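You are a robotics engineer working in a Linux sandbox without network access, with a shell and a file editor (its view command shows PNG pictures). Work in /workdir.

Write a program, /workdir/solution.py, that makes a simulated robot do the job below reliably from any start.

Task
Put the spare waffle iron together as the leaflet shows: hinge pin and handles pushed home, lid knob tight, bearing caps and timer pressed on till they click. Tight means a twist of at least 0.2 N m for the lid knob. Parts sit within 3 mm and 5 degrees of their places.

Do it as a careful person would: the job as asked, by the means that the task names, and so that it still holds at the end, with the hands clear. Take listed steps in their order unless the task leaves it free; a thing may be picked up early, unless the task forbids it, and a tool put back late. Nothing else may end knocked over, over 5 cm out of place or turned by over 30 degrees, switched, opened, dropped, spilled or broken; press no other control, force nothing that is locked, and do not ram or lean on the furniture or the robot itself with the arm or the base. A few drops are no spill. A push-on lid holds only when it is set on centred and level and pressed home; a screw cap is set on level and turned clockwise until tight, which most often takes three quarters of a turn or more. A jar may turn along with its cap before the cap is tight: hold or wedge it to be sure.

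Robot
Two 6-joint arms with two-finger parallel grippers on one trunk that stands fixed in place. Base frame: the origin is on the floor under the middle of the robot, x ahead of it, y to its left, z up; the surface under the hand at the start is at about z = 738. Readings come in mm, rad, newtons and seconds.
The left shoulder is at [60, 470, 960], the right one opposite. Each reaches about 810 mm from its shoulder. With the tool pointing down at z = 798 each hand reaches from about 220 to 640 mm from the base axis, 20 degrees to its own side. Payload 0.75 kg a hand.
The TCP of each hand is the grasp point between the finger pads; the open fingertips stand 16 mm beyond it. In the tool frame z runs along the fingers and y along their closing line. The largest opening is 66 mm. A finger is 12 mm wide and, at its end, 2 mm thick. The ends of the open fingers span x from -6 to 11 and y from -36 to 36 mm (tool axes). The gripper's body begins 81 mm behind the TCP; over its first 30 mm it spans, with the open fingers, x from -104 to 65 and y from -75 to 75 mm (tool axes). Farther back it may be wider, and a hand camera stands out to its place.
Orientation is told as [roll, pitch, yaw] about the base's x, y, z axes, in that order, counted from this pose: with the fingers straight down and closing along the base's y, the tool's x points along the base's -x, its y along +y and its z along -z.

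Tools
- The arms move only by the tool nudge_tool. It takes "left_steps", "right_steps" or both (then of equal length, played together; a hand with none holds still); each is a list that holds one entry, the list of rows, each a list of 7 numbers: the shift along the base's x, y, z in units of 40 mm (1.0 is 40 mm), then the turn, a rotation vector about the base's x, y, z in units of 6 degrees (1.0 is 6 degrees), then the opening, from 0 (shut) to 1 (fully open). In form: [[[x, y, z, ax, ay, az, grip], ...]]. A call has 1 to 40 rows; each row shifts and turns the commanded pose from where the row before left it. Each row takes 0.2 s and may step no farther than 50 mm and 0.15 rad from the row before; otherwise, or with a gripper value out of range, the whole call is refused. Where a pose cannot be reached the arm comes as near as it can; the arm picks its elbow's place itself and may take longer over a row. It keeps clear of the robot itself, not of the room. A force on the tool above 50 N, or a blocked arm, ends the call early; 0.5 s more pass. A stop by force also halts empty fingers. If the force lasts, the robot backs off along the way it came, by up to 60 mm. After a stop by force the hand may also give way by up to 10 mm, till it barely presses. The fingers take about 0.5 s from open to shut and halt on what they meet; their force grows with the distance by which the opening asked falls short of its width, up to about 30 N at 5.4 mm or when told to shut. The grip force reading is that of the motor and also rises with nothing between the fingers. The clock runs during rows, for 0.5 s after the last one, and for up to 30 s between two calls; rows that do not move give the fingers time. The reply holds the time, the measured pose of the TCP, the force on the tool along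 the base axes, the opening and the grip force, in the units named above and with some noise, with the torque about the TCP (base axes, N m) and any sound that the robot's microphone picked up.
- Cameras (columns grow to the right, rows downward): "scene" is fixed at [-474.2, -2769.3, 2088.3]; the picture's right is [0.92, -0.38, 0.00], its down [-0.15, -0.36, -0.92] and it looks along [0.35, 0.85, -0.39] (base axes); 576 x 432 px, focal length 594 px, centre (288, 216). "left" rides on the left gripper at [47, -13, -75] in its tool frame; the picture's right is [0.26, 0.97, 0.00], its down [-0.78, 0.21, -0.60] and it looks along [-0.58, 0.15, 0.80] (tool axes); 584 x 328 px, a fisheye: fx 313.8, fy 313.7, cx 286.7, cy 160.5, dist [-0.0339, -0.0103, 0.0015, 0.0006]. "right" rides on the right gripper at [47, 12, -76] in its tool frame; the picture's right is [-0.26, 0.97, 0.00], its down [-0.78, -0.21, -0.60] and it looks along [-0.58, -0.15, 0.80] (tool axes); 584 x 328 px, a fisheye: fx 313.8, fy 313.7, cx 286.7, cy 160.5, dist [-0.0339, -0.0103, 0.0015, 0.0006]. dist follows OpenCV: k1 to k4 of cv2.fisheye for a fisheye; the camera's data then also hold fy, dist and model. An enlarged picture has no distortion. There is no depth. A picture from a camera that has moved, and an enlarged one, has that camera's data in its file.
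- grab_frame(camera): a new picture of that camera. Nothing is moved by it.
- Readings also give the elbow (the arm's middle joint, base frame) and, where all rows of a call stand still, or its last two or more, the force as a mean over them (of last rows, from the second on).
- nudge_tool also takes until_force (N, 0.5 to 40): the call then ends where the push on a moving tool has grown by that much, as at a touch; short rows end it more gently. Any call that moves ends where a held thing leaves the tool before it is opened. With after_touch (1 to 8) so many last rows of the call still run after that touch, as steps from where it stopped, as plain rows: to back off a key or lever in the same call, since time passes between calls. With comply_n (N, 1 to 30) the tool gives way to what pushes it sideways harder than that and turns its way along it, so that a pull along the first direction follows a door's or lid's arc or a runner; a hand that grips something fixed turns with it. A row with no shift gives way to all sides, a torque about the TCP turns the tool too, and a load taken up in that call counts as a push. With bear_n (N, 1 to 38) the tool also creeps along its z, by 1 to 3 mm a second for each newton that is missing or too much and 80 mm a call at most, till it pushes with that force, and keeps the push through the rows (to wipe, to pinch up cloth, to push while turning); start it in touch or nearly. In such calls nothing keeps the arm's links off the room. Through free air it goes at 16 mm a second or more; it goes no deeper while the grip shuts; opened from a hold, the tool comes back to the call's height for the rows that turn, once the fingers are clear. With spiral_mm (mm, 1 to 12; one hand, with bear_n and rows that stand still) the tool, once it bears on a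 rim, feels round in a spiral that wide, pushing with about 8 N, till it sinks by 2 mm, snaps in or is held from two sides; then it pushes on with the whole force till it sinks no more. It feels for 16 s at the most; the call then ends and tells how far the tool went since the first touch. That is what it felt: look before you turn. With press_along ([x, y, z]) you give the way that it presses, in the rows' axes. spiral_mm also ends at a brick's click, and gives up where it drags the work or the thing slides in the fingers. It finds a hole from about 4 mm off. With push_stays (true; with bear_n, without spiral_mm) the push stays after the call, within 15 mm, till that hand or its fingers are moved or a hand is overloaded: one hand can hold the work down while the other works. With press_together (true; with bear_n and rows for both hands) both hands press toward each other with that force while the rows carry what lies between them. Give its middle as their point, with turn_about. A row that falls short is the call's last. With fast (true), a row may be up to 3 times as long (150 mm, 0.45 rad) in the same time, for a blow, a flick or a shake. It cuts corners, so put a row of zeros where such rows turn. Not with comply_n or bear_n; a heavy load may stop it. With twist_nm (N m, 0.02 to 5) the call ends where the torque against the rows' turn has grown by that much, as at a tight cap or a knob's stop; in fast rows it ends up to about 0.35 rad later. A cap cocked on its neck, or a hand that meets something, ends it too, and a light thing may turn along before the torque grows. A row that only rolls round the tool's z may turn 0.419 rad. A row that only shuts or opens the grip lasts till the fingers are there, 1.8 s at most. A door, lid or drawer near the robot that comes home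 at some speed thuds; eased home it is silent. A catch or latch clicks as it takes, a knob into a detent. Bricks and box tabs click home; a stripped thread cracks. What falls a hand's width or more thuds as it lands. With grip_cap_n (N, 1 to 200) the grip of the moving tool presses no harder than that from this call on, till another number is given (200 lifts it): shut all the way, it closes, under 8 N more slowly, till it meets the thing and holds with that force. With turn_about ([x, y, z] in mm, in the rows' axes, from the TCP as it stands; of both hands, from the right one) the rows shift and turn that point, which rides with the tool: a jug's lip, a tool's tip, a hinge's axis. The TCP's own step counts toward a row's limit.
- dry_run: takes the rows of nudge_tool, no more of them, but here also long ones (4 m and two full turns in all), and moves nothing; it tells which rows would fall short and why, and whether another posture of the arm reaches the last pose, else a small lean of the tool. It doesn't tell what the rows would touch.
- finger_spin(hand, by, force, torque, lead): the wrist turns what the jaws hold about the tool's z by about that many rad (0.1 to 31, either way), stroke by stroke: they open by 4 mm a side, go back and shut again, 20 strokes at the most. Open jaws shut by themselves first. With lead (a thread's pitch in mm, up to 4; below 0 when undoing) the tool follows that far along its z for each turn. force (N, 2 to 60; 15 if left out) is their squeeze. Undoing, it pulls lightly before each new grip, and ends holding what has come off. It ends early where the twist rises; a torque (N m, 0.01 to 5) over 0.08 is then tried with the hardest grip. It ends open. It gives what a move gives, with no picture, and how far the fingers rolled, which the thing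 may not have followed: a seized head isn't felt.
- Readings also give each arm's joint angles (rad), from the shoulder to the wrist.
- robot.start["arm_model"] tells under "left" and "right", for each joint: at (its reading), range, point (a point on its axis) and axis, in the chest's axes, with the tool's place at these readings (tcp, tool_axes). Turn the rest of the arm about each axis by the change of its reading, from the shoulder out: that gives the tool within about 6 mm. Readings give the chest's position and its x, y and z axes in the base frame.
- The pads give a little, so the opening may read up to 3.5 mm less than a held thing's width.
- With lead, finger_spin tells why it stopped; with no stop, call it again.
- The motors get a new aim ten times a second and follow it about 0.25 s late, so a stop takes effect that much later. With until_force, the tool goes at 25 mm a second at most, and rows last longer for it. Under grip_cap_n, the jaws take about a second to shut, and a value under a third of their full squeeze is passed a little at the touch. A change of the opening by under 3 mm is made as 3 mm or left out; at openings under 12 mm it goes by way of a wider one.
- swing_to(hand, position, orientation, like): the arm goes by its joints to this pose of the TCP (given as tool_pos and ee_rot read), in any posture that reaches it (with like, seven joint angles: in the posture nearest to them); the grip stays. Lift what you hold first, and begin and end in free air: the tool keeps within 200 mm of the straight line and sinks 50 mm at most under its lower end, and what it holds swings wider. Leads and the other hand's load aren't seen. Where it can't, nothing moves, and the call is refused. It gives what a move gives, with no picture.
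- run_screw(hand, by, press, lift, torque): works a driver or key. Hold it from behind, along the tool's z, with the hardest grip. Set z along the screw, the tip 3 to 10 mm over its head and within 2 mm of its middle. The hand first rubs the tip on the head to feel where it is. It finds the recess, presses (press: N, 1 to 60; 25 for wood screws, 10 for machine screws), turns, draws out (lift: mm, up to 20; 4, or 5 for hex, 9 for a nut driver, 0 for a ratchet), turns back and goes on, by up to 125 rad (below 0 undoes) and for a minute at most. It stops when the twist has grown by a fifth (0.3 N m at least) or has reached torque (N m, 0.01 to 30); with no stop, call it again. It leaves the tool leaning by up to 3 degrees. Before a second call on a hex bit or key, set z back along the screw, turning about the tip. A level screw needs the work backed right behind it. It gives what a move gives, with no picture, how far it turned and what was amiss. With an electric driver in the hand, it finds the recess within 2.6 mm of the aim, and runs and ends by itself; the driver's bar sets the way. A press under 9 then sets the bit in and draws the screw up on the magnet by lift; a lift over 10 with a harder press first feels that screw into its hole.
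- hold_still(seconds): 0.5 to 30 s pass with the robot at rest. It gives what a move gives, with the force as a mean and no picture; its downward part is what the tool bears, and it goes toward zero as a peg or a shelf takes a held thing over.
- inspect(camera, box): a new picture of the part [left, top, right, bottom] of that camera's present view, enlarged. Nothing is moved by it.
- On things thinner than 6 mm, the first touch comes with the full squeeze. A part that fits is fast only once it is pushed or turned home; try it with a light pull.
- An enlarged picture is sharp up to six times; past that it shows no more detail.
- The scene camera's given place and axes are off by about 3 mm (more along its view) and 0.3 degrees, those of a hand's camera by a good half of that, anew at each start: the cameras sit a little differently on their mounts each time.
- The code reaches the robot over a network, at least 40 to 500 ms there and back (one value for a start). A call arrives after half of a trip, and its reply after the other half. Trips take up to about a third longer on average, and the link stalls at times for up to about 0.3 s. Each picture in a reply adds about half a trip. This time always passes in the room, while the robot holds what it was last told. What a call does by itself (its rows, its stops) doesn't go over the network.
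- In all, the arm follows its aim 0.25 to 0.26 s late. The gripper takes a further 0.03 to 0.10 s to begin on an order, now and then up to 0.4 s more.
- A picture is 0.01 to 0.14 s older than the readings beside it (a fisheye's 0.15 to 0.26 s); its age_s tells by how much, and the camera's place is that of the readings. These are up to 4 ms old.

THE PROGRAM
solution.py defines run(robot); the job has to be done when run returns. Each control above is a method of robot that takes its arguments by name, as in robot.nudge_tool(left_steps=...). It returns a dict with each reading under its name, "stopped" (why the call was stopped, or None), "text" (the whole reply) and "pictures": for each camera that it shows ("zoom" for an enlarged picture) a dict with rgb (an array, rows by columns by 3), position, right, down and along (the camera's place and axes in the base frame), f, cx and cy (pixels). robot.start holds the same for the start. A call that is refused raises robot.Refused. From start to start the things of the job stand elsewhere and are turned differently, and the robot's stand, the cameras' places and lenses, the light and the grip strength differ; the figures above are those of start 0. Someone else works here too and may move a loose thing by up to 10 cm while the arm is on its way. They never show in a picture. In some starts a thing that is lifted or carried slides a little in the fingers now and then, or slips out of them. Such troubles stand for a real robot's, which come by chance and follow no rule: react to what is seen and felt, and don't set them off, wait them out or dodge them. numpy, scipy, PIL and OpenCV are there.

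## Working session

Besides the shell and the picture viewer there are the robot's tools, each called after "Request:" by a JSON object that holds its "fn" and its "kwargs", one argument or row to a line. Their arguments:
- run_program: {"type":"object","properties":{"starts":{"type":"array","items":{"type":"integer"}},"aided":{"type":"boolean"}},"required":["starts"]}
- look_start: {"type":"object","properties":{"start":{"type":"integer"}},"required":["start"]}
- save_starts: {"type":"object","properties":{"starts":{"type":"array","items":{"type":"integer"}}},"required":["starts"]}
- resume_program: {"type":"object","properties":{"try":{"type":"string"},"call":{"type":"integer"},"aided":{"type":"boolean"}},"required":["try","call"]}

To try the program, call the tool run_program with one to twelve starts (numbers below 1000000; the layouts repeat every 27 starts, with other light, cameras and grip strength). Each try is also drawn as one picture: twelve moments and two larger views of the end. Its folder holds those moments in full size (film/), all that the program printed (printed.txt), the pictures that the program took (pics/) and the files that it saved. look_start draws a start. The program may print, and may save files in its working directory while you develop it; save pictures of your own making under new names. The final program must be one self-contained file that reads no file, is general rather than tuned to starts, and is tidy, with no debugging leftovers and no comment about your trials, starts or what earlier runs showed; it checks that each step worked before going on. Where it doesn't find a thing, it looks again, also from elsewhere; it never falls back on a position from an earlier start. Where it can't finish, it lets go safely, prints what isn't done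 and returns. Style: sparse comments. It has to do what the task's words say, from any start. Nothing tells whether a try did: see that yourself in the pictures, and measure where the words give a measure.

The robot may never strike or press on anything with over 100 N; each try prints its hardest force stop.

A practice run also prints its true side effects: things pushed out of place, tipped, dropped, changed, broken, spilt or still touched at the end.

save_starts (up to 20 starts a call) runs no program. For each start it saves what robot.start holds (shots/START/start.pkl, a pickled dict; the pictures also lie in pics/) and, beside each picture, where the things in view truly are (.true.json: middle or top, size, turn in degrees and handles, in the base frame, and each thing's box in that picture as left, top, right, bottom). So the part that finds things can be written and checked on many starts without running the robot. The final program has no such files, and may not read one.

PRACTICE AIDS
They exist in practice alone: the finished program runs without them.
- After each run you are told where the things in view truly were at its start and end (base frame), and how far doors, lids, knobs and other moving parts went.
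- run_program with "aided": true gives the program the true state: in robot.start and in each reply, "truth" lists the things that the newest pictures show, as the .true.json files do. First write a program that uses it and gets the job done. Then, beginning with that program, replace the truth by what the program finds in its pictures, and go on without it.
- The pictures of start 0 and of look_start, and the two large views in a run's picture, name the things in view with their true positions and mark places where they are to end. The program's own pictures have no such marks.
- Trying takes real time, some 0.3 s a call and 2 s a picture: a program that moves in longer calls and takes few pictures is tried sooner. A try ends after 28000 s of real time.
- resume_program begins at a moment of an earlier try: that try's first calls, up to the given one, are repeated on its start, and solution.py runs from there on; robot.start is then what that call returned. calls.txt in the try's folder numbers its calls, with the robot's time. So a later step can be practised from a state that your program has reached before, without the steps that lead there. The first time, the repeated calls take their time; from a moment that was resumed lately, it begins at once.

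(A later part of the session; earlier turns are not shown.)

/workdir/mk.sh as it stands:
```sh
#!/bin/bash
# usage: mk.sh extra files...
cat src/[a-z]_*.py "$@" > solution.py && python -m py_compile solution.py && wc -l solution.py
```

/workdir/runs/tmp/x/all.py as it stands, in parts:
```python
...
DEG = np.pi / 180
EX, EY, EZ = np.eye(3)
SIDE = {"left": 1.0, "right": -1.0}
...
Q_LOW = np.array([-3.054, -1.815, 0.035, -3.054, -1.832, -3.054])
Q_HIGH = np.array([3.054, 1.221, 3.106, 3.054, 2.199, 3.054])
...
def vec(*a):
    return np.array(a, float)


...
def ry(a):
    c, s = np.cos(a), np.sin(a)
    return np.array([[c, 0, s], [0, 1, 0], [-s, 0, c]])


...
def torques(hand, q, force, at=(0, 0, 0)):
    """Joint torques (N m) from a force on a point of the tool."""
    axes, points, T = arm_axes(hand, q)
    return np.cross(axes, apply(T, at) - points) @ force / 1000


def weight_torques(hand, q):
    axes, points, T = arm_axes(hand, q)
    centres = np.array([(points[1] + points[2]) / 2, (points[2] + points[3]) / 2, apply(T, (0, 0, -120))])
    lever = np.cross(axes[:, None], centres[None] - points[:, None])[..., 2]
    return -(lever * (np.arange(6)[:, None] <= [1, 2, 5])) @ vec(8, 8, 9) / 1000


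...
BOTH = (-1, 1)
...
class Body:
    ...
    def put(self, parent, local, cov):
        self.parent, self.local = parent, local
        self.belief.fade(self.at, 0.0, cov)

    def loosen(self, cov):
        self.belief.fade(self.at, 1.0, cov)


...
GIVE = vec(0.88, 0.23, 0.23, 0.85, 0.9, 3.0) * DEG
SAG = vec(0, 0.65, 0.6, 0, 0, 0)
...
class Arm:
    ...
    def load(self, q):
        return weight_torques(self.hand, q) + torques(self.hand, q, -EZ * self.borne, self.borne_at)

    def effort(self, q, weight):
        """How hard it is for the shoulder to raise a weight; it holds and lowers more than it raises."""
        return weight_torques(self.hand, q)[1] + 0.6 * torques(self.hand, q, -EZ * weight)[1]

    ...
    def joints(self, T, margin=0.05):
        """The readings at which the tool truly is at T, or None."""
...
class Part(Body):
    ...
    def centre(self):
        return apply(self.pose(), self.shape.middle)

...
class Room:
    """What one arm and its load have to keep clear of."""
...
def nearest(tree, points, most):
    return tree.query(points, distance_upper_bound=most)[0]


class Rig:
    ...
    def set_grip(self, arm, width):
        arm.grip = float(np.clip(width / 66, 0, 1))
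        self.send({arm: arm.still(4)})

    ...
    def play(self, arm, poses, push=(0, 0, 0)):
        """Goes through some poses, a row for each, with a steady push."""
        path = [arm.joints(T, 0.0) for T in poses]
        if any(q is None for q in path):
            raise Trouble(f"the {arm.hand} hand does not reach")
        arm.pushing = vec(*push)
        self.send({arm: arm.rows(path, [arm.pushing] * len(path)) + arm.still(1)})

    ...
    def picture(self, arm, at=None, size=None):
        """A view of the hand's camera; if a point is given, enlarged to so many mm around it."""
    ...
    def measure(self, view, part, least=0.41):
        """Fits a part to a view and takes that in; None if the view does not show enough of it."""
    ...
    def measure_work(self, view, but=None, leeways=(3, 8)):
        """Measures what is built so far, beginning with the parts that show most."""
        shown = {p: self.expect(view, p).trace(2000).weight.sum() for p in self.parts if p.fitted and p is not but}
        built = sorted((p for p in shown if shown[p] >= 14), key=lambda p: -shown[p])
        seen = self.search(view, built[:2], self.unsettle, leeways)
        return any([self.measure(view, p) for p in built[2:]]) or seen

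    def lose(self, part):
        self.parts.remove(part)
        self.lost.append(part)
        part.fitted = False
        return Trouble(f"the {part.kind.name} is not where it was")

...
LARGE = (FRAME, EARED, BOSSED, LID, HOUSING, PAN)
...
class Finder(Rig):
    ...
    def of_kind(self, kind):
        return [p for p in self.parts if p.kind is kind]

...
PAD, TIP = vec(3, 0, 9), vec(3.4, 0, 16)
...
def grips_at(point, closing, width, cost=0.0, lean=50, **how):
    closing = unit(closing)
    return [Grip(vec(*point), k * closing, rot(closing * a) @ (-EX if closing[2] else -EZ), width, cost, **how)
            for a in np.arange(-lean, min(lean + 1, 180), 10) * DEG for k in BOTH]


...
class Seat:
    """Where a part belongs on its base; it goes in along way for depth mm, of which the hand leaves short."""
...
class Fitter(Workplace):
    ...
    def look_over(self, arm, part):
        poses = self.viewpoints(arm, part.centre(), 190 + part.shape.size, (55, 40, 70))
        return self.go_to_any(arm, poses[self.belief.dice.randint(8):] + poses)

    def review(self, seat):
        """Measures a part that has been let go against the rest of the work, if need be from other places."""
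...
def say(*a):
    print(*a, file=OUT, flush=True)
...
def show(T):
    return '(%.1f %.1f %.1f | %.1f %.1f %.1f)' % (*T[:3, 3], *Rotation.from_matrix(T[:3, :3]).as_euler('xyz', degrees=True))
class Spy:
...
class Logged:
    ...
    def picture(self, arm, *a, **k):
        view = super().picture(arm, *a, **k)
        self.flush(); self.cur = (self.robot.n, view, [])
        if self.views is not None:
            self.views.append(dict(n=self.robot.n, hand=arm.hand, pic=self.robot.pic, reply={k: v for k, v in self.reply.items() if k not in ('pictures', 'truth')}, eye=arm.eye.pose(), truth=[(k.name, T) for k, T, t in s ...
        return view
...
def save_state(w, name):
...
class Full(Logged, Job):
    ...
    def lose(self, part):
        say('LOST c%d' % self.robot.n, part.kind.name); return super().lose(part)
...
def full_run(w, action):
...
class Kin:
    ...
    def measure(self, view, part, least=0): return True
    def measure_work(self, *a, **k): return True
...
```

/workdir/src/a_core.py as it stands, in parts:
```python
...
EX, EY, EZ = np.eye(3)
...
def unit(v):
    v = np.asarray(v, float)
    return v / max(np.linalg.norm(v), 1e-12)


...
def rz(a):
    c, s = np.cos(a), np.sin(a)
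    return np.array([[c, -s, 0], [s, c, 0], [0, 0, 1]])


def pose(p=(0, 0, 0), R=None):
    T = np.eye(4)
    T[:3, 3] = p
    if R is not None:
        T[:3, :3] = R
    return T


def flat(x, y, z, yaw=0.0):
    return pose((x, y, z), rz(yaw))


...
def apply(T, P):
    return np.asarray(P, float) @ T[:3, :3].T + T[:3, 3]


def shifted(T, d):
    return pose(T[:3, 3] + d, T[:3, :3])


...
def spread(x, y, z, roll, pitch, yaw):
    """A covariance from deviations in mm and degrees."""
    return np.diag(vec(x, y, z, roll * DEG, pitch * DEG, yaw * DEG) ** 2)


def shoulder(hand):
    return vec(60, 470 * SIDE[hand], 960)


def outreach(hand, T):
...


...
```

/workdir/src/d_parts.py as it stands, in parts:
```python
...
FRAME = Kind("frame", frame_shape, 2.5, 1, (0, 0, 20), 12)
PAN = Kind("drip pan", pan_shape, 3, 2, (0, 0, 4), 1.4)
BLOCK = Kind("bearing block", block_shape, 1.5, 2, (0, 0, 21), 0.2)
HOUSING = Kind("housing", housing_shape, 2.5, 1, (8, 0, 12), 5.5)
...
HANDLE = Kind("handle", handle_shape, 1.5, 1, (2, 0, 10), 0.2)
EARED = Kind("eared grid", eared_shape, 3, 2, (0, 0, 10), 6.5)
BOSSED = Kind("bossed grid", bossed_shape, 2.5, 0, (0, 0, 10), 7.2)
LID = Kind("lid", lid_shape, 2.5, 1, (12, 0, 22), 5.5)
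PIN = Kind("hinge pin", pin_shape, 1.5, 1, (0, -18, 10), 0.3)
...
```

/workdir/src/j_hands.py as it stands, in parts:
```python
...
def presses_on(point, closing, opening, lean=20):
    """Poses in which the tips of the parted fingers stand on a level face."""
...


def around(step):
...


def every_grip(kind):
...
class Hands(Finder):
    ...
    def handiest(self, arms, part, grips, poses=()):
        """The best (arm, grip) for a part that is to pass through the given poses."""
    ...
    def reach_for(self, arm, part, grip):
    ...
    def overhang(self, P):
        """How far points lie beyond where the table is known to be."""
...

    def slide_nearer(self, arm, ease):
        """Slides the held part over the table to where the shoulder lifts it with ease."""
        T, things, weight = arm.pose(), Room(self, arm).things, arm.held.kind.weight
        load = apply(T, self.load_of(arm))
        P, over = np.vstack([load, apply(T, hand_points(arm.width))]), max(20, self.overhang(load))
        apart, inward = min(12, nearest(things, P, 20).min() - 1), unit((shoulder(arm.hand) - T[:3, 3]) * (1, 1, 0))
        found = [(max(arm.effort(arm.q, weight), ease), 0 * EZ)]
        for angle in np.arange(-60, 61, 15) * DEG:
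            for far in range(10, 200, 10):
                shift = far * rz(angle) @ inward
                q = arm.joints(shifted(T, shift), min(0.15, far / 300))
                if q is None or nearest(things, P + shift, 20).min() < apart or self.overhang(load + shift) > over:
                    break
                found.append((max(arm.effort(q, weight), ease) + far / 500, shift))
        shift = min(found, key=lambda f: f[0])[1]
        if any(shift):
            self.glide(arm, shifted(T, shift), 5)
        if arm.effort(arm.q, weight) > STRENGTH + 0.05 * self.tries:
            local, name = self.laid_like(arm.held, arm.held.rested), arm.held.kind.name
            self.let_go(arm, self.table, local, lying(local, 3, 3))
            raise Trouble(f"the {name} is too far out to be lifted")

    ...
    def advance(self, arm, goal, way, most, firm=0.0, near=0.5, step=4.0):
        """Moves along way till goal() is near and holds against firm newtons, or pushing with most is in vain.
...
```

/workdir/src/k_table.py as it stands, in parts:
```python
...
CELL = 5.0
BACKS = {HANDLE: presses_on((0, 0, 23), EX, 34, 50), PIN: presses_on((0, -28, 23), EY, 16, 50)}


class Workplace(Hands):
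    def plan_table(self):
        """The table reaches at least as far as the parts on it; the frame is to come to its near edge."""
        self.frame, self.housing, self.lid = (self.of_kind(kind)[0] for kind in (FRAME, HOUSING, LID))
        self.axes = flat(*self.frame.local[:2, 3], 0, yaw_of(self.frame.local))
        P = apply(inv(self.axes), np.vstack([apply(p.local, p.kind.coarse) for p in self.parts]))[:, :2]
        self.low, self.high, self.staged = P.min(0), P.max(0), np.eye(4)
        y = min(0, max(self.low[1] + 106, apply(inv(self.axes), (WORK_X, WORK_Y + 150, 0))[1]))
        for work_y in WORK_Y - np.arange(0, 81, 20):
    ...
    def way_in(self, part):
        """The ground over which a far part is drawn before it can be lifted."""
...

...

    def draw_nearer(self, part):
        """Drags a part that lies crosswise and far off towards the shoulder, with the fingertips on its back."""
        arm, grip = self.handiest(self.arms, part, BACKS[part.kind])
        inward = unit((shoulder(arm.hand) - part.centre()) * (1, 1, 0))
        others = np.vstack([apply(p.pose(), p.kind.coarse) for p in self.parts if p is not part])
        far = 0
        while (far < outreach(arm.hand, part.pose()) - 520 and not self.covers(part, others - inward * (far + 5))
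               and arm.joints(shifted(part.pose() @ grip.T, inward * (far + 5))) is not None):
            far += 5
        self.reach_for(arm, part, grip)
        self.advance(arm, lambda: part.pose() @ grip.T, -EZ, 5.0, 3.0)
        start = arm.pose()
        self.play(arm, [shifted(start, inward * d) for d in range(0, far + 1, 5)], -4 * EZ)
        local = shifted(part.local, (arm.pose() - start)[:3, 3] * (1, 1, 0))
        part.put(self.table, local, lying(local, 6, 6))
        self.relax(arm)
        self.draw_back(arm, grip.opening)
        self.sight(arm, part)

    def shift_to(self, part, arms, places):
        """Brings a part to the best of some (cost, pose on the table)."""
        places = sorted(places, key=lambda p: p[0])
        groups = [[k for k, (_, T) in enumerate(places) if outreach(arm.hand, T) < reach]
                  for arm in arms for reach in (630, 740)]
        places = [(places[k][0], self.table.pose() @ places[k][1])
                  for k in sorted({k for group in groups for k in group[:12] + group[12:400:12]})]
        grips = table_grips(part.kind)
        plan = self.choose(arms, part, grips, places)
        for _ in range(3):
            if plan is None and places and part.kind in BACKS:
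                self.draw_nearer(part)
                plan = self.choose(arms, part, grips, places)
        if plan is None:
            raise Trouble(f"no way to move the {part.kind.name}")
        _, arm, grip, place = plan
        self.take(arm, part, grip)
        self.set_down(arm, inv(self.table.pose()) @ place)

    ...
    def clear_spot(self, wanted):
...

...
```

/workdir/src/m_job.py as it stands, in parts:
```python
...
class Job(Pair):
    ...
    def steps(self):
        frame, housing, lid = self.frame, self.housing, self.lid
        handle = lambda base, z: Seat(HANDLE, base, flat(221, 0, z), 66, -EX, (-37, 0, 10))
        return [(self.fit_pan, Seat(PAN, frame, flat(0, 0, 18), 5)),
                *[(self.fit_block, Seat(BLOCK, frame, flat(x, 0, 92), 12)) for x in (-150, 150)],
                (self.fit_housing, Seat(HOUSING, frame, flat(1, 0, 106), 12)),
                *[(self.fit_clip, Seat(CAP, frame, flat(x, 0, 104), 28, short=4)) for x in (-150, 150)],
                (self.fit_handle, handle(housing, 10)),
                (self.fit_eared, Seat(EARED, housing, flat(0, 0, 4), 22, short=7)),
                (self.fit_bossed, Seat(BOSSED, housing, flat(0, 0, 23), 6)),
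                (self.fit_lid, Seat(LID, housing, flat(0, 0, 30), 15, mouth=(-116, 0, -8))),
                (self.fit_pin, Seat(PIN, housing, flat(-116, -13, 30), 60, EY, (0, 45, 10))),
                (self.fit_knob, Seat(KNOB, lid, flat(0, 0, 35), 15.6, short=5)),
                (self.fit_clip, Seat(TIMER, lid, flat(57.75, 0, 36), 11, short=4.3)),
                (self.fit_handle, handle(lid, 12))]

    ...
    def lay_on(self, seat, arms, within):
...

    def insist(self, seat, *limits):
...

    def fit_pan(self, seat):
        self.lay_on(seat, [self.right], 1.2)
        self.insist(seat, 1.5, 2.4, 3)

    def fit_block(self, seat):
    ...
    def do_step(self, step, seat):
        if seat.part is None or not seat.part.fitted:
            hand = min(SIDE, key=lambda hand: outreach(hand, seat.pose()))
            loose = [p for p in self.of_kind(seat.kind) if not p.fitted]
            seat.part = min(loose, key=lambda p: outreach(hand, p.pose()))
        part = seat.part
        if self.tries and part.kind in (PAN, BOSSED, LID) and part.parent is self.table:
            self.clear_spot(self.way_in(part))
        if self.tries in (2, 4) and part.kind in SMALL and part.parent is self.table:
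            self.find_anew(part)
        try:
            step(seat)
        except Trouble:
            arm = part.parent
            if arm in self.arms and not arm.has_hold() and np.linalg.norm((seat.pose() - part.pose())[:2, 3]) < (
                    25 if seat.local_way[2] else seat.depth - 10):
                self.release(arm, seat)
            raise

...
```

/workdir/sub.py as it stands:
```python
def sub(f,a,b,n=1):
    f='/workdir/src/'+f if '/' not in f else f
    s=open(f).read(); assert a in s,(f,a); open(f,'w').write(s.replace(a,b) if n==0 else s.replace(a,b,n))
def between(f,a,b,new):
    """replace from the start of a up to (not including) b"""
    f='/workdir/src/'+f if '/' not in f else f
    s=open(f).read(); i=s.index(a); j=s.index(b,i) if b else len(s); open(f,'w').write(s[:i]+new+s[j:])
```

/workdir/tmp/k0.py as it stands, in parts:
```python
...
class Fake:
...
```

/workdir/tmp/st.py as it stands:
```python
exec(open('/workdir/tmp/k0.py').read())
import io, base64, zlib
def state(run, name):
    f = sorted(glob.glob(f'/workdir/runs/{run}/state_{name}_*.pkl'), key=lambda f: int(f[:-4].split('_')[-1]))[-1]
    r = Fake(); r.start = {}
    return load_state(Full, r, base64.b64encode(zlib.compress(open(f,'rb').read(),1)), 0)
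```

```bash
cd /workdir && cat > tmp/fs2.py <<'EOF'
exec(open('/workdir/tmp/st.py').read())
import pickle,re,os
runs=sorted(os.path.basename(d) for d in glob.glob('/workdir/runs/049_start*')+glob.glob('/workdir/runs/051_start*')+glob.glob('/workdir/runs/053_start*'))
w=state(runs[0],'table'); A={}
for run in runs:
    mv=pickle.load(open(f'/workdir/runs/{run}/moves.pkl','rb'))
    for hand in SIDE:
        arm=getattr(w,hand); ms=[m for m in mv if m['hand']==hand]
        for a,b in zip(ms,ms[1:]):
            wt=lambda m:np.linalg.norm(m['load']-weight_torques(hand,m['q']))
            if wt(a)<1e-6 and wt(b)>1e-6 and b['free'] and b['q'][1]<a['q'][1]:
                W=(b['load']-weight_torques(hand,b['q']))[1]/torques(hand,b['q'],-EZ)[1]
                key='small' if W<.6 else 'pan' if W<2.5 else 'heavy'
                lagged=(b['q']-b['aim']-GIVE*SAG*weight_torques(hand,b['q'])-b['bias'])/DEG
                A.setdefault(key,[]).append((weight_torques(hand,b['q'])[1],torques(hand,b['q'],-EZ)[1],W,lagged[1],lagged[2],b['force'][2],np.linalg.norm(b['moment'][:2]),int(run.split('start')[1])))
for k,v in A.items():
    v=np.array(sorted(v)); print(k,len(v))
    if k=='pan': print(v.round(2))
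    else:
        for lo in (6,7,8,8.5,9,9.5,10):
            s=v[(v[:,0]>=lo)&(v[:,0]<lo+(1 if lo<8 else .5))]
            if len(s): print(lo,len(s),np.median(s,0)[:7].round(2),s[:,3].max().round(2))
EOF
python tmp/fs2.py
```

```text
heavy 174
6 34 [  6.49   0.39   5.17   1.29   0.66 -12.83   0.46] 1.69
7 42 [  7.67   0.5    7.19   1.66   0.41 -13.1    0.31] 2.55
8 11 [  8.19   0.48   5.1    1.64   0.72 -12.9    0.43] 2.33
8.5 5 [  8.73   0.57   2.95   1.34   0.13 -10.41   0.41] 1.62
9 23 [  9.26   0.61   2.92   1.54  -0.01 -10.01   0.31] 1.85
9.5 4 [ 9.54  0.64  2.91  1.5   0.19 -9.38  0.4 ] 1.81
10 1 [ 10.05   0.66   2.9    1.21   0.4  -10.7    0.15] 1.21
pan 89
[[  6.77   0.41   1.56   1.21   0.48 -11.28   0.37  34.  ]
 [  7.3    0.42   1.63   1.39  -0.28 -10.66   0.39  26.  ]
 [  7.58   0.44   1.62   1.41  -0.54 -10.59   0.25  40.  ]
 [  7.69   0.45   1.62   1.08   0.24  -9.78   0.05  40.  ]
 [  7.71   0.45   1.67   1.45   0.85 -11.95   0.1    8.  ]
 [  7.72   0.45   1.67   1.24   0.42  -9.44   0.07  35.  ]
 [  7.8    0.46   1.62   1.35  -0.09 -11.18   0.26  27.  ]
 [  7.88   0.51   1.63   1.48  -0.46 -12.28   0.37  35.  ]
 [  7.94   0.47   1.63   1.12   0.12 -10.59   0.31  37.  ]
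 [  7.99   0.47   1.62   1.47  -1.11  -9.97   0.36  34.  ]
 [  8.22   0.49   1.63   1.51  -0.31 -10.53   0.31  31.  ]
 [  8.24   0.49   1.6    1.15   0.29  -8.67   0.27  20.  ]
 [  8.28   0.49   1.62   1.27  -0.05  -9.81   0.48  29.  ]
 [  8.35   0.49   1.63   1.12   0.3   -9.39   0.32  42.  ]
 [  8.37   0.48   1.62   1.7   -0.8   -8.13   0.3   39.  ]
 [  8.47   0.5    1.63   1.3    0.46  -9.46   0.15  42.  ]
 [  8.49   0.5    1.63   1.65  -0.9  -10.08   0.15  40.  ]
 [  8.57   0.54   1.64   1.6   -0.57 -11.66   0.26  33.  ]
 [  8.57   0.5    1.63   1.22  -0.05  -8.03   0.35   8.  ]
 [  8.6    0.5    1.62   1.2   -0.34  -9.08   0.35  34.  ]
 [  8.6    0.5    1.62   1.55  -0.23 -11.08   0.24  23.  ]
 [  8.61   0.5    1.62   1.4   -0.58 -10.28   0.06  34.  ]
 [  8.65   0.53   1.63   1.54  -0.75  -7.27   0.28  24.  ]
 [  8.66   0.52   1.62   1.65  -0.43 -10.39   0.56  41.  ]
 [  8.7    0.51   1.63   1.47  -0.17  -9.21   0.28  36.  ]
 [  8.77   0.51   1.62   1.37   0.21  -9.97   0.41  38.  ]
 [  8.83   0.52   1.62   1.56   0.04  -8.66   0.21  38.  ]
 [  9.     0.53   1.63   1.66  -0.44  -8.24   0.16  16.  ]
 [  9.01   0.6    1.51   1.46   0.05  -9.81   0.14  31.  ]
 [  9.03   0.54   1.63   1.32  -0.02  -9.34   0.31  21.  ]
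 [  9.04   0.54   1.63   2.02   0.56 -13.24   0.11  49.  ]
 [  9.11   0.59   1.63   1.31  -0.03  -9.22   0.35  30.  ]
 [  9.11   0.56   1.63   1.3    0.04 -11.35   0.15  31.  ]
 [  9.14   0.55   1.61   1.18   0.98  -8.68   0.16  19.  ]
 [  9.17   0.59   1.99   1.45   0.73 -10.23   0.16  30.  ]
 [  9.17   0.58   1.63   1.26   0.27  -9.79   0.3   32.  ]
 [  9.18   0.54   1.63   1.49  -0.09  -9.79   0.19  20.  ]
 [  9.18   0.59   2.01   1.29   0.53  -8.88   0.24  23.  ]
 [  9.19   0.6    2.     1.44  -0.2   -7.64   0.16  26.  ]
 [  9.2    0.59   2.     1.44   0.42  -9.37   0.37  29.  ]
 [  9.21   0.6    2.07   1.89  -0.36 -10.39   0.18  34.  ]
 [  9.21   0.6    2.02   1.35   0.35  -9.7    0.38  33.  ]
 [  9.22   0.55   1.46   1.74   0.45 -11.25   0.37  33.  ]
 [  9.27   0.57   1.63   1.31  -0.08 -10.69   0.24  25.  ]
 [  9.27   0.61   2.01   1.63   0.37 -10.28   0.48  25.  ]
 [  9.28   0.6    1.99   1.63   0.2  -10.32   0.27  38.  ]
 [  9.28   0.57   1.23   1.44   0.52 -10.23   0.44  46.  ]
 [  9.33   0.63   1.51   1.9    0.04 -13.08   0.21  37.  ]
 [  9.33   0.57   1.99   1.03   1.14  -8.84   0.35  40.  ]
 [  9.34   0.63   1.48   1.17   0.54  -9.53   0.28  19.  ]
 [  9.36   0.58   1.48   1.06   0.68  -8.32   0.26  36.  ]
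 [  9.38   0.65   1.37   1.78  -0.62 -12.43   0.42  32.  ]
 [  9.38   0.6    2.01   1.76   0.02 -11.25   0.34  21.  ]
 [  9.38   0.6    2.04   1.46   0.64 -10.21   0.17  16.  ]
 [  9.39   0.61   2.     1.18   0.53  -9.66   0.07  37.  ]
 [  9.4    0.58   2.04   1.58   0.45  -9.7    0.27  24.  ]
 [  9.4    0.61   1.47   1.33   0.61  -9.16   0.37  25.  ]
 [  9.4    0.63   1.49   1.82   0.05 -11.7    0.34  46.  ]
 [  9.42   0.56   1.55   1.52   1.   -10.28   0.12  46.  ]
 [  9.42   0.58   1.48   1.43   0.34  -8.91   0.31  23.  ]
 [  9.43   0.61   2.07   1.66   0.4   -9.87   0.2   32.  ]
 [  9.43   0.61   1.98   1.32   0.49  -9.78   0.36  41.  ]
 [  9.44   0.56   1.43   1.24   0.39  -8.94   0.36  29.  ]
 [  9.45   0.57   1.59   1.77   1.07 -11.23   0.24  51.  ]
 [  9.45   0.55   1.63   1.98  -1.08  -9.69   0.13  28.  ]
 [  9.45   0.61   1.59   1.68  -0.78 -10.12   0.06  27.  ]
 [  9.46   0.57   1.59   1.3    0.63  -7.97   0.2   24.  ]
 [  9.46   0.58   1.51   1.96   0.17 -11.36   0.37  28.  ]
 [  9.46   0.58   1.44   2.03  -0.41 -10.3    0.29  21.  ]
 [  9.46   0.56   1.62   1.56   0.13  -8.21   0.21  41.  ]
 [  9.47   0.59   1.6    1.91  -0.17 -11.65   0.13  34.  ]
 [  9.47   0.58   1.49   1.73   0.33 -11.37   0.37  50.  ]
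 [  9.47   0.59   2.05   1.79   0.04 -10.16   0.15  39.  ]
 [  9.48   0.63   1.45   1.96  -0.23  -9.86   0.31  39.  ]
 [  9.49   0.6    1.52   1.52   0.34  -9.13   0.21  30.  ]
 [  9.5    0.57   1.62   2.34   0.12 -13.28   0.27  49.  ]
 [  9.5    0.61   2.06   1.94  -0.82  -8.53   0.3   42.  ]
 [  9.51   0.56   1.44   1.69   0.34 -10.64   0.33  16.  ]
 [  9.52   0.61   2.09   1.93  -0.68  -9.29   0.41  31.  ]
 [  9.52   0.58   1.6    1.58   0.24 -10.34   0.18  26.  ]
 [  9.53   0.59   2.05   1.46   0.64  -8.63   0.23  27.  ]
 [  9.54   0.59   2.05   1.3    0.48  -7.95   0.31  36.  ]
 [  9.56   0.64   1.56   2.03  -0.1  -13.93   0.22  40.  ]
 [  9.57   0.61   2.04   1.46   0.63 -10.08   0.2   35.  ]
 [  9.6    0.61   2.06   1.54   0.2   -9.1    0.25   8.  ]
 [  9.61   0.65   1.51   1.69  -0.66 -10.92   0.25  31.  ]
 [  9.63   0.61   2.     1.4    0.42  -8.75   0.32  20.  ]
 [  9.63   0.59   2.06   2.33  -1.02  -9.82   0.51  28.  ]
 [ 10.09   0.66   1.64   1.72  -0.65 -11.14   0.27  26.  ]]
small 457
6 75 [ 6.54  0.4   0.2   0.84  0.37 -7.71  0.28] 1.09
7 134 [ 7.53  0.45  0.2   0.97  0.4  -7.56  0.28] 1.55
8 61 [ 8.24  0.49  0.2   1.03  0.37 -7.34  0.28] 1.38
8.5 40 [ 8.68  0.51  0.2   1.15  0.28 -7.28  0.27] 1.62
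9 36 [ 9.37  0.56  0.2   1.22  0.14 -7.18  0.29] 1.76
9.5 40 [ 9.78  0.59  0.2   1.2   0.05 -7.22  0.27] 1.95
```

```bash
cd /workdir && grep -n -A22 "def stage_eared" src/l_pair.py | cut -c1-150; grep -n -A16 "def stage_housing" src/l_pair.py | cut -c1-150; grep -n -A16 "def fit_bossed" src/m_job.py; grep -n -A14 "def fit_lid" src/m_job.py; grep -n -A14 "def stage_lid" src/*.py | cut -c1-160; sed -n '/def housing_shape/,/def cap_shape/p;/def eared_shape/,/def pin_shape/p' src/d_parts.py | grep -n "def \|solid"
```

```text
99:    def stage_eared(self, seat):
100-        """Draws the grid to the frame's front left corner, where the right hand gets at one of its ears."""
101-        part, corner = seat.part, apply(self.frame.local, (-270, -20, 0))
102-        places = [T for turn in (25, 40, 55) for _, T in sorted(
103-            self.spots(part, [flat(0, 0, 0, turn * DEG)], 14, self.loose_small()),
104-            key=lambda spot: np.linalg.norm(spot[1][:3, 3] - corner))[:40:4]]
105-        self.face_right(part)
106-        room = Room(self, self.left, False, [part] + self.loose_small())
107-        for _, T in self.better_places(seat, places):
108-            if plan := self.plan_slide(part, self.table.pose() @ T, room):
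109-                swept = [apply(B, EARED.coarse) for B in passing([part.pose()] + plan[1], 25)]
110-                self.clear_spot(np.vstack(swept + [apply(T, 1.25 * EARED.coarse)]))
111-                self.slide(self.left, part, *plan)
112-                return self.face_right(part)
113-
114-    def face_right(self, part):
115-        """Both ears are alike; the one that the right hand takes counts as the front one."""
116-        if part.pose()[:2, 1] @ (1, 0.5) < 0:
117-            part.put(part.parent, part.local @ flat(0, 0, 0, np.pi), spread(1.5, 1.5, 0.5, 0.3, 0.3, 1.5))
118-
119-    def holders(self, part):
120-        return [arm for arm in self.arms if arm.held is part and arm.has_hold()]
121-
56:    def stage_housing(self, seat):
57-        places = self.better_places(seat, [T for _, T in sorted(self.housing_places(), key=lambda p: p[0])[:72:3]])
58-        if places:
59-            self.move_large(self.housing, self.left, places)
60-
61-    def free_way(self, part, goal, room):
62-        """Stops by which a flat part gets over the table to goal, or None."""
63-        start, dice, rim = part.pose(), self.belief.dice, part.kind.coarse
64-        rim = rim[np.linalg.norm(rim[:, :2], axis=1) > 84]
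65-        spare = lambda stops: nearest(room.things, [apply(T, rim) for T in passing([start] + stops, 15)], 22).min(1)
66-        best = np.inf, [shifted(blend(start, goal, k / 4), (0, 40, 0)) for k in (1, 2, 3)] + [goal]
67-        for k in range(450):
68-            stops, step = list(best[1]), dice.randn(4) * (40, 40, 0, 0.4) * dice.rand()
69-            stops[k % 3] = stops[k % 3] @ flat(*step)
70-            best = min(best, (np.sum(1 + np.maximum(0, 22 - spare(stops)) ** 3 / 80), stops), key=lambda b: b[0])
71-        return best[1] if spare(best[1]).min() > max(3, 8 - 2 * self.tries) else None
72-
158:    def fit_bossed(self, seat):
159-        if seat.part.parent is self.table and seat.part.centre()[1] > 0:
160-            self.reach_across(self.left, seat)
161-        else:
162-            self.lay_on(seat, [self.right], 1.0)
163-        for within in (1.0, 1.6):
164-            if not seat.holds(1.8, within, 2.5):
165-                self.nudge(self.right, seat, 0.9)
166-        self.insist(seat, 1.8, 2.5, 2.5)
167-
168-    def fit_lid(self, seat):
169-        """The lid goes over the grid's stud first, then its knuckle is swayed in between the lugs."""
170-        x, y = apply(inv(self.housing.pose()), self.of_kind(BOSSED)[0].pose()[:3, 3])[:2]
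171-        stud = Seat(LID, self.housing, flat(x, y, 30, y / 116), 25, mouth=seat.mouth, short=19, over=55)
172-        stud.part = self.lid
173-
174-        def go_in(arm):
168:    def fit_lid(self, seat):
169-        """The lid goes over the grid's stud first, then its knuckle is swayed in between the lugs."""
170-        x, y = apply(inv(self.housing.pose()), self.of_kind(BOSSED)[0].pose()[:3, 3])[:2]
171-        stud = Seat(LID, self.housing, flat(x, y, 30, y / 116), 25, mouth=seat.mouth, short=19, over=55)
172-        stud.part = self.lid
173-
174-        def go_in(arm):
175-            if not self.enter(arm, stud):
176-                return False
177-            self.play(arm, [stud.pose(19 - k / 4) @ flat(0, 0, 0, 2.5 * DEG * np.sin(k * np.pi / 4))
178-                            @ inv(self.lid.local) for k in range(1, 37)])
179-            self.study(arm, seat, 2.0)
180-            self.report(seat)
181-            if apply(inv(seat.pose()) @ self.lid.pose(), (-116, 0, 0))[2] > 15:
182-                return False
1:def housing_shape(s):
6:    s.rod(95, (3, 26), solid=False)
7:    s.solid(drum(95, (0, 26)), drum(89.5, (4, 99)), r=2)
18:def cap_shape(s):
19:def eared_shape(s):
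23:    s.rod(87, (2, 25), solid=False)
24:    s.solid(drum(87, (0, 25)), drum(81.1, (10, 99)), r=1)
33:def bossed_shape(s):
36:    s.rod(87, (7, 14), solid=False)
37:    s.solid(drum(87, (6, 15.2)), r=1.5)
44:def lid_shape(s):
49:    s.solid(drum(84, (0, 34.4)))
57:def pin_shape(s):
```

```bash
cd /workdir && cat > tmp/p.py <<'EOF'
from sub import *
sub('d_parts.py','pan_shape, 3, 2, (0, 0, 4), 1.4)','pan_shape, 3, 2, (0, 0, 4), 2.8)')
sub('j_hands.py','STRENGTH + 0.05 * self.tries','STRENGTH + 0.04 * self.tries ** 2')
sub('k_table.py','''BACKS = {HANDLE: presses_on((0, 0, 23), EX, 34, 50), PIN: presses_on((0, -28, 23), EY, 16, 50)}
''','''BACKS = {HANDLE: presses_on((0, 0, 23), EX, 34, 50), PIN: presses_on((0, -28, 23), EY, 16, 50),
         **{kind: [g for u in around(30) for r in (radius, radius - 20)
                   for g in presses_on(r * u + top * EZ, np.cross(u, EZ), 30, 60)]
            for kind, radius, top in ((PAN, 62, 5), (HOUSING, 50, 7), (EARED, 45, 19), (BOSSED, 65, 18), (LID, 62, 38))}}
''')
between('k_table.py','    def draw_nearer(self, part):','        local = shifted(part.local, (arm.pose() - start)','''    def free_run(self, arm, part, grip):
        """The shift that brings a part nearest to a shoulder without its meeting anything."""
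        things, P = Room(self, arm, False, [part]).things, apply(part.pose(), part.kind.coarse)
        apart, over = min(18, nearest(things, P, 20).min() - 4), max(20, self.overhang(P))
        inward, found = unit((shoulder(arm.hand) - part.centre()) * (1, 1, 0)), [0 * EZ]
        for angle in np.arange(-45, 46, 15) * DEG:
            for far in np.arange(5, min(outreach(arm.hand, part.pose()) - 520, 170), 5):
                shift = far * rz(angle) @ inward
                if (arm.joints(shifted(part.pose() @ grip.T, shift)) is None
                        or nearest(things, P + shift, 20).min() < apart or self.overhang(P + shift) > over):
                    break
                found.append(shift)
        return max(found, key=lambda shift: shift @ inward)

    def draw_nearer(self, part):
        """Drags a part that lies too far off to be gripped towards the shoulder, with the fingertips on its back."""
        if part.kind in LARGE:
            self.clear_spot(self.way_in(part))
        arm, grip = self.handiest(self.arms, part, BACKS[part.kind])
        shift, press = self.free_run(arm, part, grip), 4 + part.kind.weight
        self.reach_for(arm, part, grip)
        self.advance(arm, lambda: part.pose() @ grip.T, -EZ, press + 1, press - 1)
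        start = arm.pose()
        self.play(arm, [shifted(start, k * shift) for k in np.linspace(0, 1, 2 + int(np.linalg.norm(shift) / 5))],
                  0.6 * part.kind.weight * unit(shift) - press * EZ)
''')
sub('m_job.py','''            self.clear_spot(self.way_in(part))
''','''            self.clear_spot(self.way_in(part))
        if self.tries in (2, 4) and part.kind in LARGE and part.parent is self.table and min(
                outreach(hand, part.pose()) for hand in SIDE) > 700:
            self.draw_nearer(part)
''')
sub('m_job.py','''        self.lay_on(seat, [self.right], 1.2)
        self.insist(seat, 1.5, 2.4, 3)
''','''        """The pan may come to lie on the fence, so it is measured afresh from above, where all of its rim shows."""
        self.lay_on(seat, [self.right], 1.2)
        self.look_over(self.right, seat.part)
        seat.part.put(seat.base, seat.local, spread(4, 4, 0.2, 0.1, 0.1, 2))
        view = self.picture(self.right, seat.part.centre(), PAN.field)
        if not (self.measure_work(view, seat.part) and self.measure(view, seat.part)):
            raise self.lose(seat.part)
        seat.part.loosen(spread(0.7, 0.7, 1.5, 0.7, 0.7, 0.3))
        self.review(seat)
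        self.insist(seat, 1.5, 2.5 + 0.15 * self.tries, 1.8)
''')
sub('m_job.py','Seat(PAN, frame, flat(0, 0, 18), 5)','Seat(PAN, frame, flat(0, 0, 17.8), 5)')
EOF
PYTHONPATH=. python tmp/p.py && grep -n -A3 "^def unit" src/a_core.py && cat > exp19.py <<'EOF'

class Early(Full):
    def assemble(self, steps):
        super().assemble(steps[:1])
        save_state(self, 'pan')
    def check_over(self, steps):
        pass
    def send(self, plans, **how):
        r = super().send(plans, **how)
        if not r:
            for arm in plans: say('   STOP q', arm.q.round(2), 'at', show(arm.pose()), 'f', arm.force)
        return r
def run(robot):
    w = Early(Spy(robot)); w.moves = []
    full_run(w, w.work)
EOF
cat > tmp/dn.py <<'EOF'
exec(open('/workdir/tmp/st.py').read())
w=state('053_start73','s0'); w.frame.fitted=True; pan=w.of_kind(PAN)[0]; print(show(pan.pose()))
for p in w.parts:
    if p.kind in LARGE: print(p.kind.name, p.pose()[:2,3].round(), [round(outreach(h,p.pose())) for h in SIDE])
print(w.leaflet.min(0),w.leaflet.max(0))
for kind in (PAN,BOSSED,EARED,LID):
    p=w.of_kind(kind)[0]; was=p.local; hand=min(SIDE,key=lambda h:outreach(h,p.pose())); u=unit((p.pose()[:3,3]-shoulder(hand))*(1,1,0))
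    for r in (740,780,810,840,870):
        p.local=shifted(was,u*(r-outreach(hand,was)))
        try: a,g=w.handiest(w.arms,p,every_grip(kind)); s='grip'
        except Trouble: s='----'
        try: a,g=w.handiest(w.arms,p,BACKS[kind]); print(kind.name,r,s,a.hand,'lean',round(np.arccos(-g.T[2,2])/DEG),w.free_run(a,p,g).round())
        except Trouble as t: print(kind.name,r,s,t)
    p.local=was
EOF
python tmp/dn.py
```

```text
26:def unit(v):
27-    v = np.asarray(v, float)
28-    return v / max(np.linalg.norm(v), 1e-12)
29-
(753.6 -646.7 745.3 | -0.0 -0.0 65.1)
frame [ 433. -129.] [706, 505]
lid [ 474. -536.] [1088, 420]
drip pan [ 754. -647.] [1315, 716]
eared grid [663.  92.] [712, 824]
housing [420. 280.] [407, 832]
bossed grid [732. 333.] [686, 1047]
[ 799.28 -447.41  742.15] [1043.89   85.6  1017.22]
drip pan 740 grip right lean 30 [-92.  23.   0.]
drip pan 780 ---- no hand gets at the drip pan
drip pan 810 ---- no hand gets at the drip pan
drip pan 840 ---- no hand gets at the drip pan
drip pan 870 ---- no hand gets at the drip pan
bossed grid 740 ---- left lean 30 [-162.   33.    0.]
bossed grid 780 ---- left lean 40 [-165.  -10.    0.]
bossed grid 810 ---- no hand gets at the bossed grid
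bossed grid 840 ---- no hand gets at the bossed grid
bossed grid 870 ---- no hand gets at the bossed grid
eared grid 740 grip left lean 30 [-140.   88.    0.]
eared grid 780 ---- no hand gets at the eared grid
eared grid 810 ---- no hand gets at the eared grid
eared grid 840 ---- no hand gets at the eared grid
eared grid 870 ---- no hand gets at the eared grid
lid 740 ---- right lean 30 [-160.   39.    0.]
lid 780 ---- right lean 40 [-135.   -3.    0.]
lid 810 ---- no hand gets at the lid
lid 840 ---- no hand gets at the lid
lid 870 ---- no hand gets at the lid
```

```bash
cd /workdir && cat > tmp/dn2.py <<'EOF'
exec(open('/workdir/tmp/st.py').read())
w=state('053_start73','s0'); w.frame.fitted=True; pan=w.of_kind(PAN)[0]; arm=w.right
for lean in range(20,86,10):
    out=[]
    for h in (5,20,38):
      for k in BOTH:
        best=0
        for r in range(600,860,5):
            ap=ry(-lean*DEG)@-EZ; R=np.array([np.cross(k*EY,ap),k*EY,ap]).T
            T=pose(vec(60+r,-470,745+h)-R@TIP,R)
            if arm.joints(T) is not None and arm.joints(T@pose(-55*EZ)) is not None: best=r; q=arm.joints(T)
        out.append(best)
    print(lean,out,q.round(2),round(arm.effort(q,0),2))
print(Q_LOW,Q_HIGH)
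EOF
python tmp/dn2.py; grep -n "pan" runs/053_start73/out.txt | tail -12 | cut -c1-170;  grep -n "TROUBLE\|LOST" runs/053_start73/out.txt | cut -c1-170
```

```text
20 [0, 660, 0, 665, 0, 665] [ 0.01  1.14  0.57 -0.02  1.05  0.06] 10.38
30 [0, 690, 0, 695, 0, 700] [ 0.01  1.17  0.57 -0.02  0.85  0.06] 10.51
40 [0, 715, 0, 720, 0, 725] [ 0.01  1.16  0.67 -0.02  0.59  0.06] 10.52
50 [0, 0, 0, 0, 0, 0] [ 0.01  1.16  0.67 -0.02  0.59  0.06] 10.52
60 [0, 0, 0, 0, 0, 0] [ 0.01  1.16  0.67 -0.02  0.59  0.06] 10.52
70 [0, 0, 0, 0, 0, 0] [ 0.01  1.16  0.67 -0.02  0.59  0.06] 10.52
80 [0, 0, 0, 0, 0, 0] [ 0.01  1.16  0.67 -0.02  0.59  0.06] 10.52
[-3.05 -1.81  0.04 -3.05 -1.83 -3.05] [3.05 1.22 3.11 3.05 2.2  3.05]
359:      try v324 drip pan      r0.40 no   m0.49 n166 s 0.7 tint 1.00 sh[1. 1. 1. 1.] f[0.64 0.37 0.49 0.58] at [ 827. -652.]  true drip pan 19 mm 90 deg
360:    v324 r drip pan      ok  m0.73 n166 s 0.5 d(2.2 -20.9 0.3 | -0.0 -0.0 0.3) err [-5.99 -5.01  1.32] -0.2
363:    v326 r drip pan      ok  m0.71 n206 s 3.3 d(0.4 -1.6 -0.2 | -0.0 0.0 0.1) err [-5.24 -5.27  1.31] -0.2
367:    v330 r drip pan      ok  m0.74 n 92 s25.9 d(1.4 -1.3 -0.2 | -0.0 0.1 0.2) err [-4.96 -5.25  1.33] -0.3
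385:TROUBLE c354 Trouble('no way to move the drip pan') | <lambda> do_step fit_pan lay_on install fetch relay shift_to
387:TROUBLE c356 Trouble('no way to move the drip pan') | <lambda> do_step fit_pan lay_on install fetch relay shift_to
389:TROUBLE c358 Trouble('no way to move the drip pan') | <lambda> do_step fit_pan lay_on install fetch relay shift_to
391:TROUBLE c360 Trouble('no way to move the drip pan') | <lambda> do_step fit_pan lay_on install fetch relay shift_to
393:TROUBLE c362 Trouble('no way to move the drip pan') | <lambda> do_step fit_pan lay_on install fetch relay shift_to
418:  File "solution.py", line 3167, in fit_pan
434:<run_path>.Trouble: no way to move the drip pan
436:JUDGE drip pan       [546.27 371.8  -18.  ] yaw -29.0 height 32.0 tilt 0
349:LOST c320 drip pan
350:TROUBLE c320 Trouble('the drip pan is not where it was') | <lambda> do_step fit_pan lay_on install fetch relay shift_to take take reach_for sight
385:TROUBLE c354 Trouble('no way to move the drip pan') | <lambda> do_step fit_pan lay_on install fetch relay shift_to
387:TROUBLE c356 Trouble('no way to move the drip pan') | <lambda> do_step fit_pan lay_on install fetch relay shift_to
389:TROUBLE c358 Trouble('no way to move the drip pan') | <lambda> do_step fit_pan lay_on install fetch relay shift_to
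391:TROUBLE c360 Trouble('no way to move the drip pan') | <lambda> do_step fit_pan lay_on install fetch relay shift_to
393:TROUBLE c362 Trouble('no way to move the drip pan') | <lambda> do_step fit_pan lay_on install fetch relay shift_to
```

```bash
cd /workdir && cat > tmp/p.py <<'EOF'
from sub import *
between('k_table.py','BACKS = {','class Workplace','''

def drawing_grips(kind):
    """The fingertips stand on a part's back to drag it; the pan they pinch beside a corner."""
    if kind is PAN:
        return [g for k in BOTH for j in BOTH
                for g in grips_at((k * 99, j * 73, 13), EX, 2) + grips_at((k * 83, j * 89, 13), EY, 2)]
    if kind in (HANDLE, PIN):
        return presses_on((0, 0, 23), EX, 34, 50) if kind is HANDLE else presses_on((0, -28, 23), EY, 16, 50)
    radius, top = {HOUSING: (50, 7), EARED: (50, 19), BOSSED: (72, 18), LID: (68, 38)}.get(kind, (0, 0))
    return [g for u in around(20) if radius for g in presses_on(radius * u + top * EZ, np.cross(u, EZ), 30, 40)]


''')
sub('k_table.py','''        """Drags a part that lies too far off to be gripped towards the shoulder, with the fingertips on its back."""''','''        """Drags a part that lies too far off to be taken towards the shoulder."""''')
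sub('k_table.py','''BACKS[part.kind])
        shift, press = self.free_run(arm, part, grip), 4 + part.kind.weight
        self.reach_for(arm, part, grip)
        self.advance(arm, lambda: part.pose() @ grip.T, -EZ, press + 1, press - 1)
''','''drawing_grips(part.kind))
        shift, press = self.free_run(arm, part, grip), 0 if part.kind is PAN else 4 + part.kind.weight
        self.reach_for(arm, part, grip)
        if press:
            self.advance(arm, lambda: part.pose() @ grip.T, -EZ, press + 1, press - 1)
        else:
            self.set_grip(arm, 0)
''')
sub('k_table.py','part.kind in BACKS','drawing_grips(part.kind)')
EOF
PYTHONPATH=. python tmp/p.py && sed -i 's/BACKS\[kind\]/drawing_grips(kind)/; s/(740,780,810,840,870)/(740,780,795,805,820)/' tmp/dn.py && python tmp/dn.py | tail -20 && ./mk.sh src/dev_log.py exp19.py
```

```text
drip pan 740 grip right lean 30 [-92.  23.   0.]
drip pan 780 ---- right lean 40 [-64. -38.   0.]
drip pan 795 ---- right lean 40 [-77. -22.   0.]
drip pan 805 ---- no hand gets at the drip pan
drip pan 820 ---- no hand gets at the drip pan
bossed grid 740 ---- left lean 30 [-142.   29.    0.]
bossed grid 780 ---- left lean 40 [-120.  106.    0.]
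bossed grid 795 ---- left lean 40 [-124.  109.    0.]
bossed grid 805 ---- no hand gets at the bossed grid
bossed grid 820 ---- no hand gets at the bossed grid
eared grid 740 grip left lean 30 [-136.   85.    0.]
eared grid 780 ---- no hand gets at the eared grid
eared grid 795 ---- no hand gets at the eared grid
eared grid 805 ---- no hand gets at the eared grid
eared grid 820 ---- no hand gets at the eared grid
lid 740 ---- right lean 30 [-155.   38.    0.]
lid 780 ---- right lean 40 [-86. 141.   0.]
lid 795 ---- right lean 40 [-98.  93.   0.]
lid 805 ---- no hand gets at the lid
lid 820 ---- no hand gets at the lid
3768 solution.py
```

```bash
cd /workdir && cat > tmp/dn2.py <<'EOF'
exec(open('/workdir/tmp/st.py').read())
w=state('053_start73','s0'); w.frame.fitted=True; pan=w.of_kind(PAN)[0]; arm=w.right
for lean in range(34,56,2):
    out=[]
    for m in (0.05,0.03,0.015):
        best=0
        for r in range(600,860,2):
            ap=ry(-lean*DEG)@-EZ; R=np.array([np.cross(EY,ap),EY,ap]).T
            T=pose(vec(60+r,-470,745+14)-R@PAD,R)
            if arm.joints(T,m) is not None and arm.joints(T@pose(-55*EZ)) is not None: best=r; q=arm.joints(T,m)
        out.append(best)
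    print(lean,out,q.round(2),round(arm.effort(q,0),2))
EOF
python tmp/dn2.py
```

```text
34 [700, 702, 704] [ 0.01  1.19  0.65 -0.02  0.67  0.06] 10.49
36 [704, 708, 710] [ 0.01  1.2   0.65 -0.02  0.63  0.06] 10.52
38 [708, 712, 714] [ 0.01  1.2   0.67 -0.02  0.58  0.06] 10.51
40 [714, 716, 718] [ 0.01  1.2   0.69 -0.02  0.53  0.06] 10.5
42 [718, 720, 722] [ 0.01  1.2   0.71 -0.02  0.47  0.06] 10.5
44 [720, 724, 726] [ 0.01  1.2   0.72 -0.02  0.42  0.06] 10.5
46 [724, 728, 730] [ 0.01  1.2   0.73 -0.02  0.38  0.06] 10.5
48 [0, 0, 0] [ 0.01  1.2   0.73 -0.02  0.38  0.06] 10.5
50 [0, 0, 0] [ 0.01  1.2   0.73 -0.02  0.38  0.06] 10.5
52 [0, 0, 0] [ 0.01  1.2   0.73 -0.02  0.38  0.06] 10.5
54 [0, 0, 0] [ 0.01  1.2   0.73 -0.02  0.38  0.06] 10.5
```

```bash
cd /workdir && cat > tmp/p.py <<'EOF'
from sub import *
sub('k_table.py','''        return [g for k in BOTH for j in BOTH
                for g in grips_at((k * 99, j * 73, 13), EX, 2) + grips_at((k * 83, j * 89, 13), EY, 2)]''','''        walls = [((k * 99, j * 76, 13), EX) for k in BOTH for j in BOTH] + [
            ((k * 86, j * 89, 13), EY) for k in BOTH for j in BOTH]
        return [g for point, closing in walls for lean in (40, 45) for g in grips_at(point, closing, 2, lean=lean)]''')
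sub('k_table.py','np.cross(u, EZ), 30, 40)]','np.cross(u, EZ), 30, 45)]')
EOF
PYTHONPATH=. python tmp/p.py && python tmp/dn.py | tail -20 | head -10 && ./mk.sh src/dev_log.py exp19.py
```

```text
drip pan 740 grip right lean 25 [-92.  23.   0.]
drip pan 780 ---- right lean 35 [-120.  -34.    0.]
drip pan 795 ---- right lean 40 [-82. -49.   0.]
drip pan 805 ---- right lean 45 [-23.  39.   0.]
drip pan 820 ---- no hand gets at the drip pan
bossed grid 740 ---- left lean 25 [-162.   33.    0.]
bossed grid 780 ---- left lean 35 [-139.   69.    0.]
bossed grid 795 ---- left lean 45 [-83. 125.   0.]
bossed grid 805 ---- left lean 45 [-91. 138.   0.]
bossed grid 820 ---- no hand gets at the bossed grid
3769 solution.py
```

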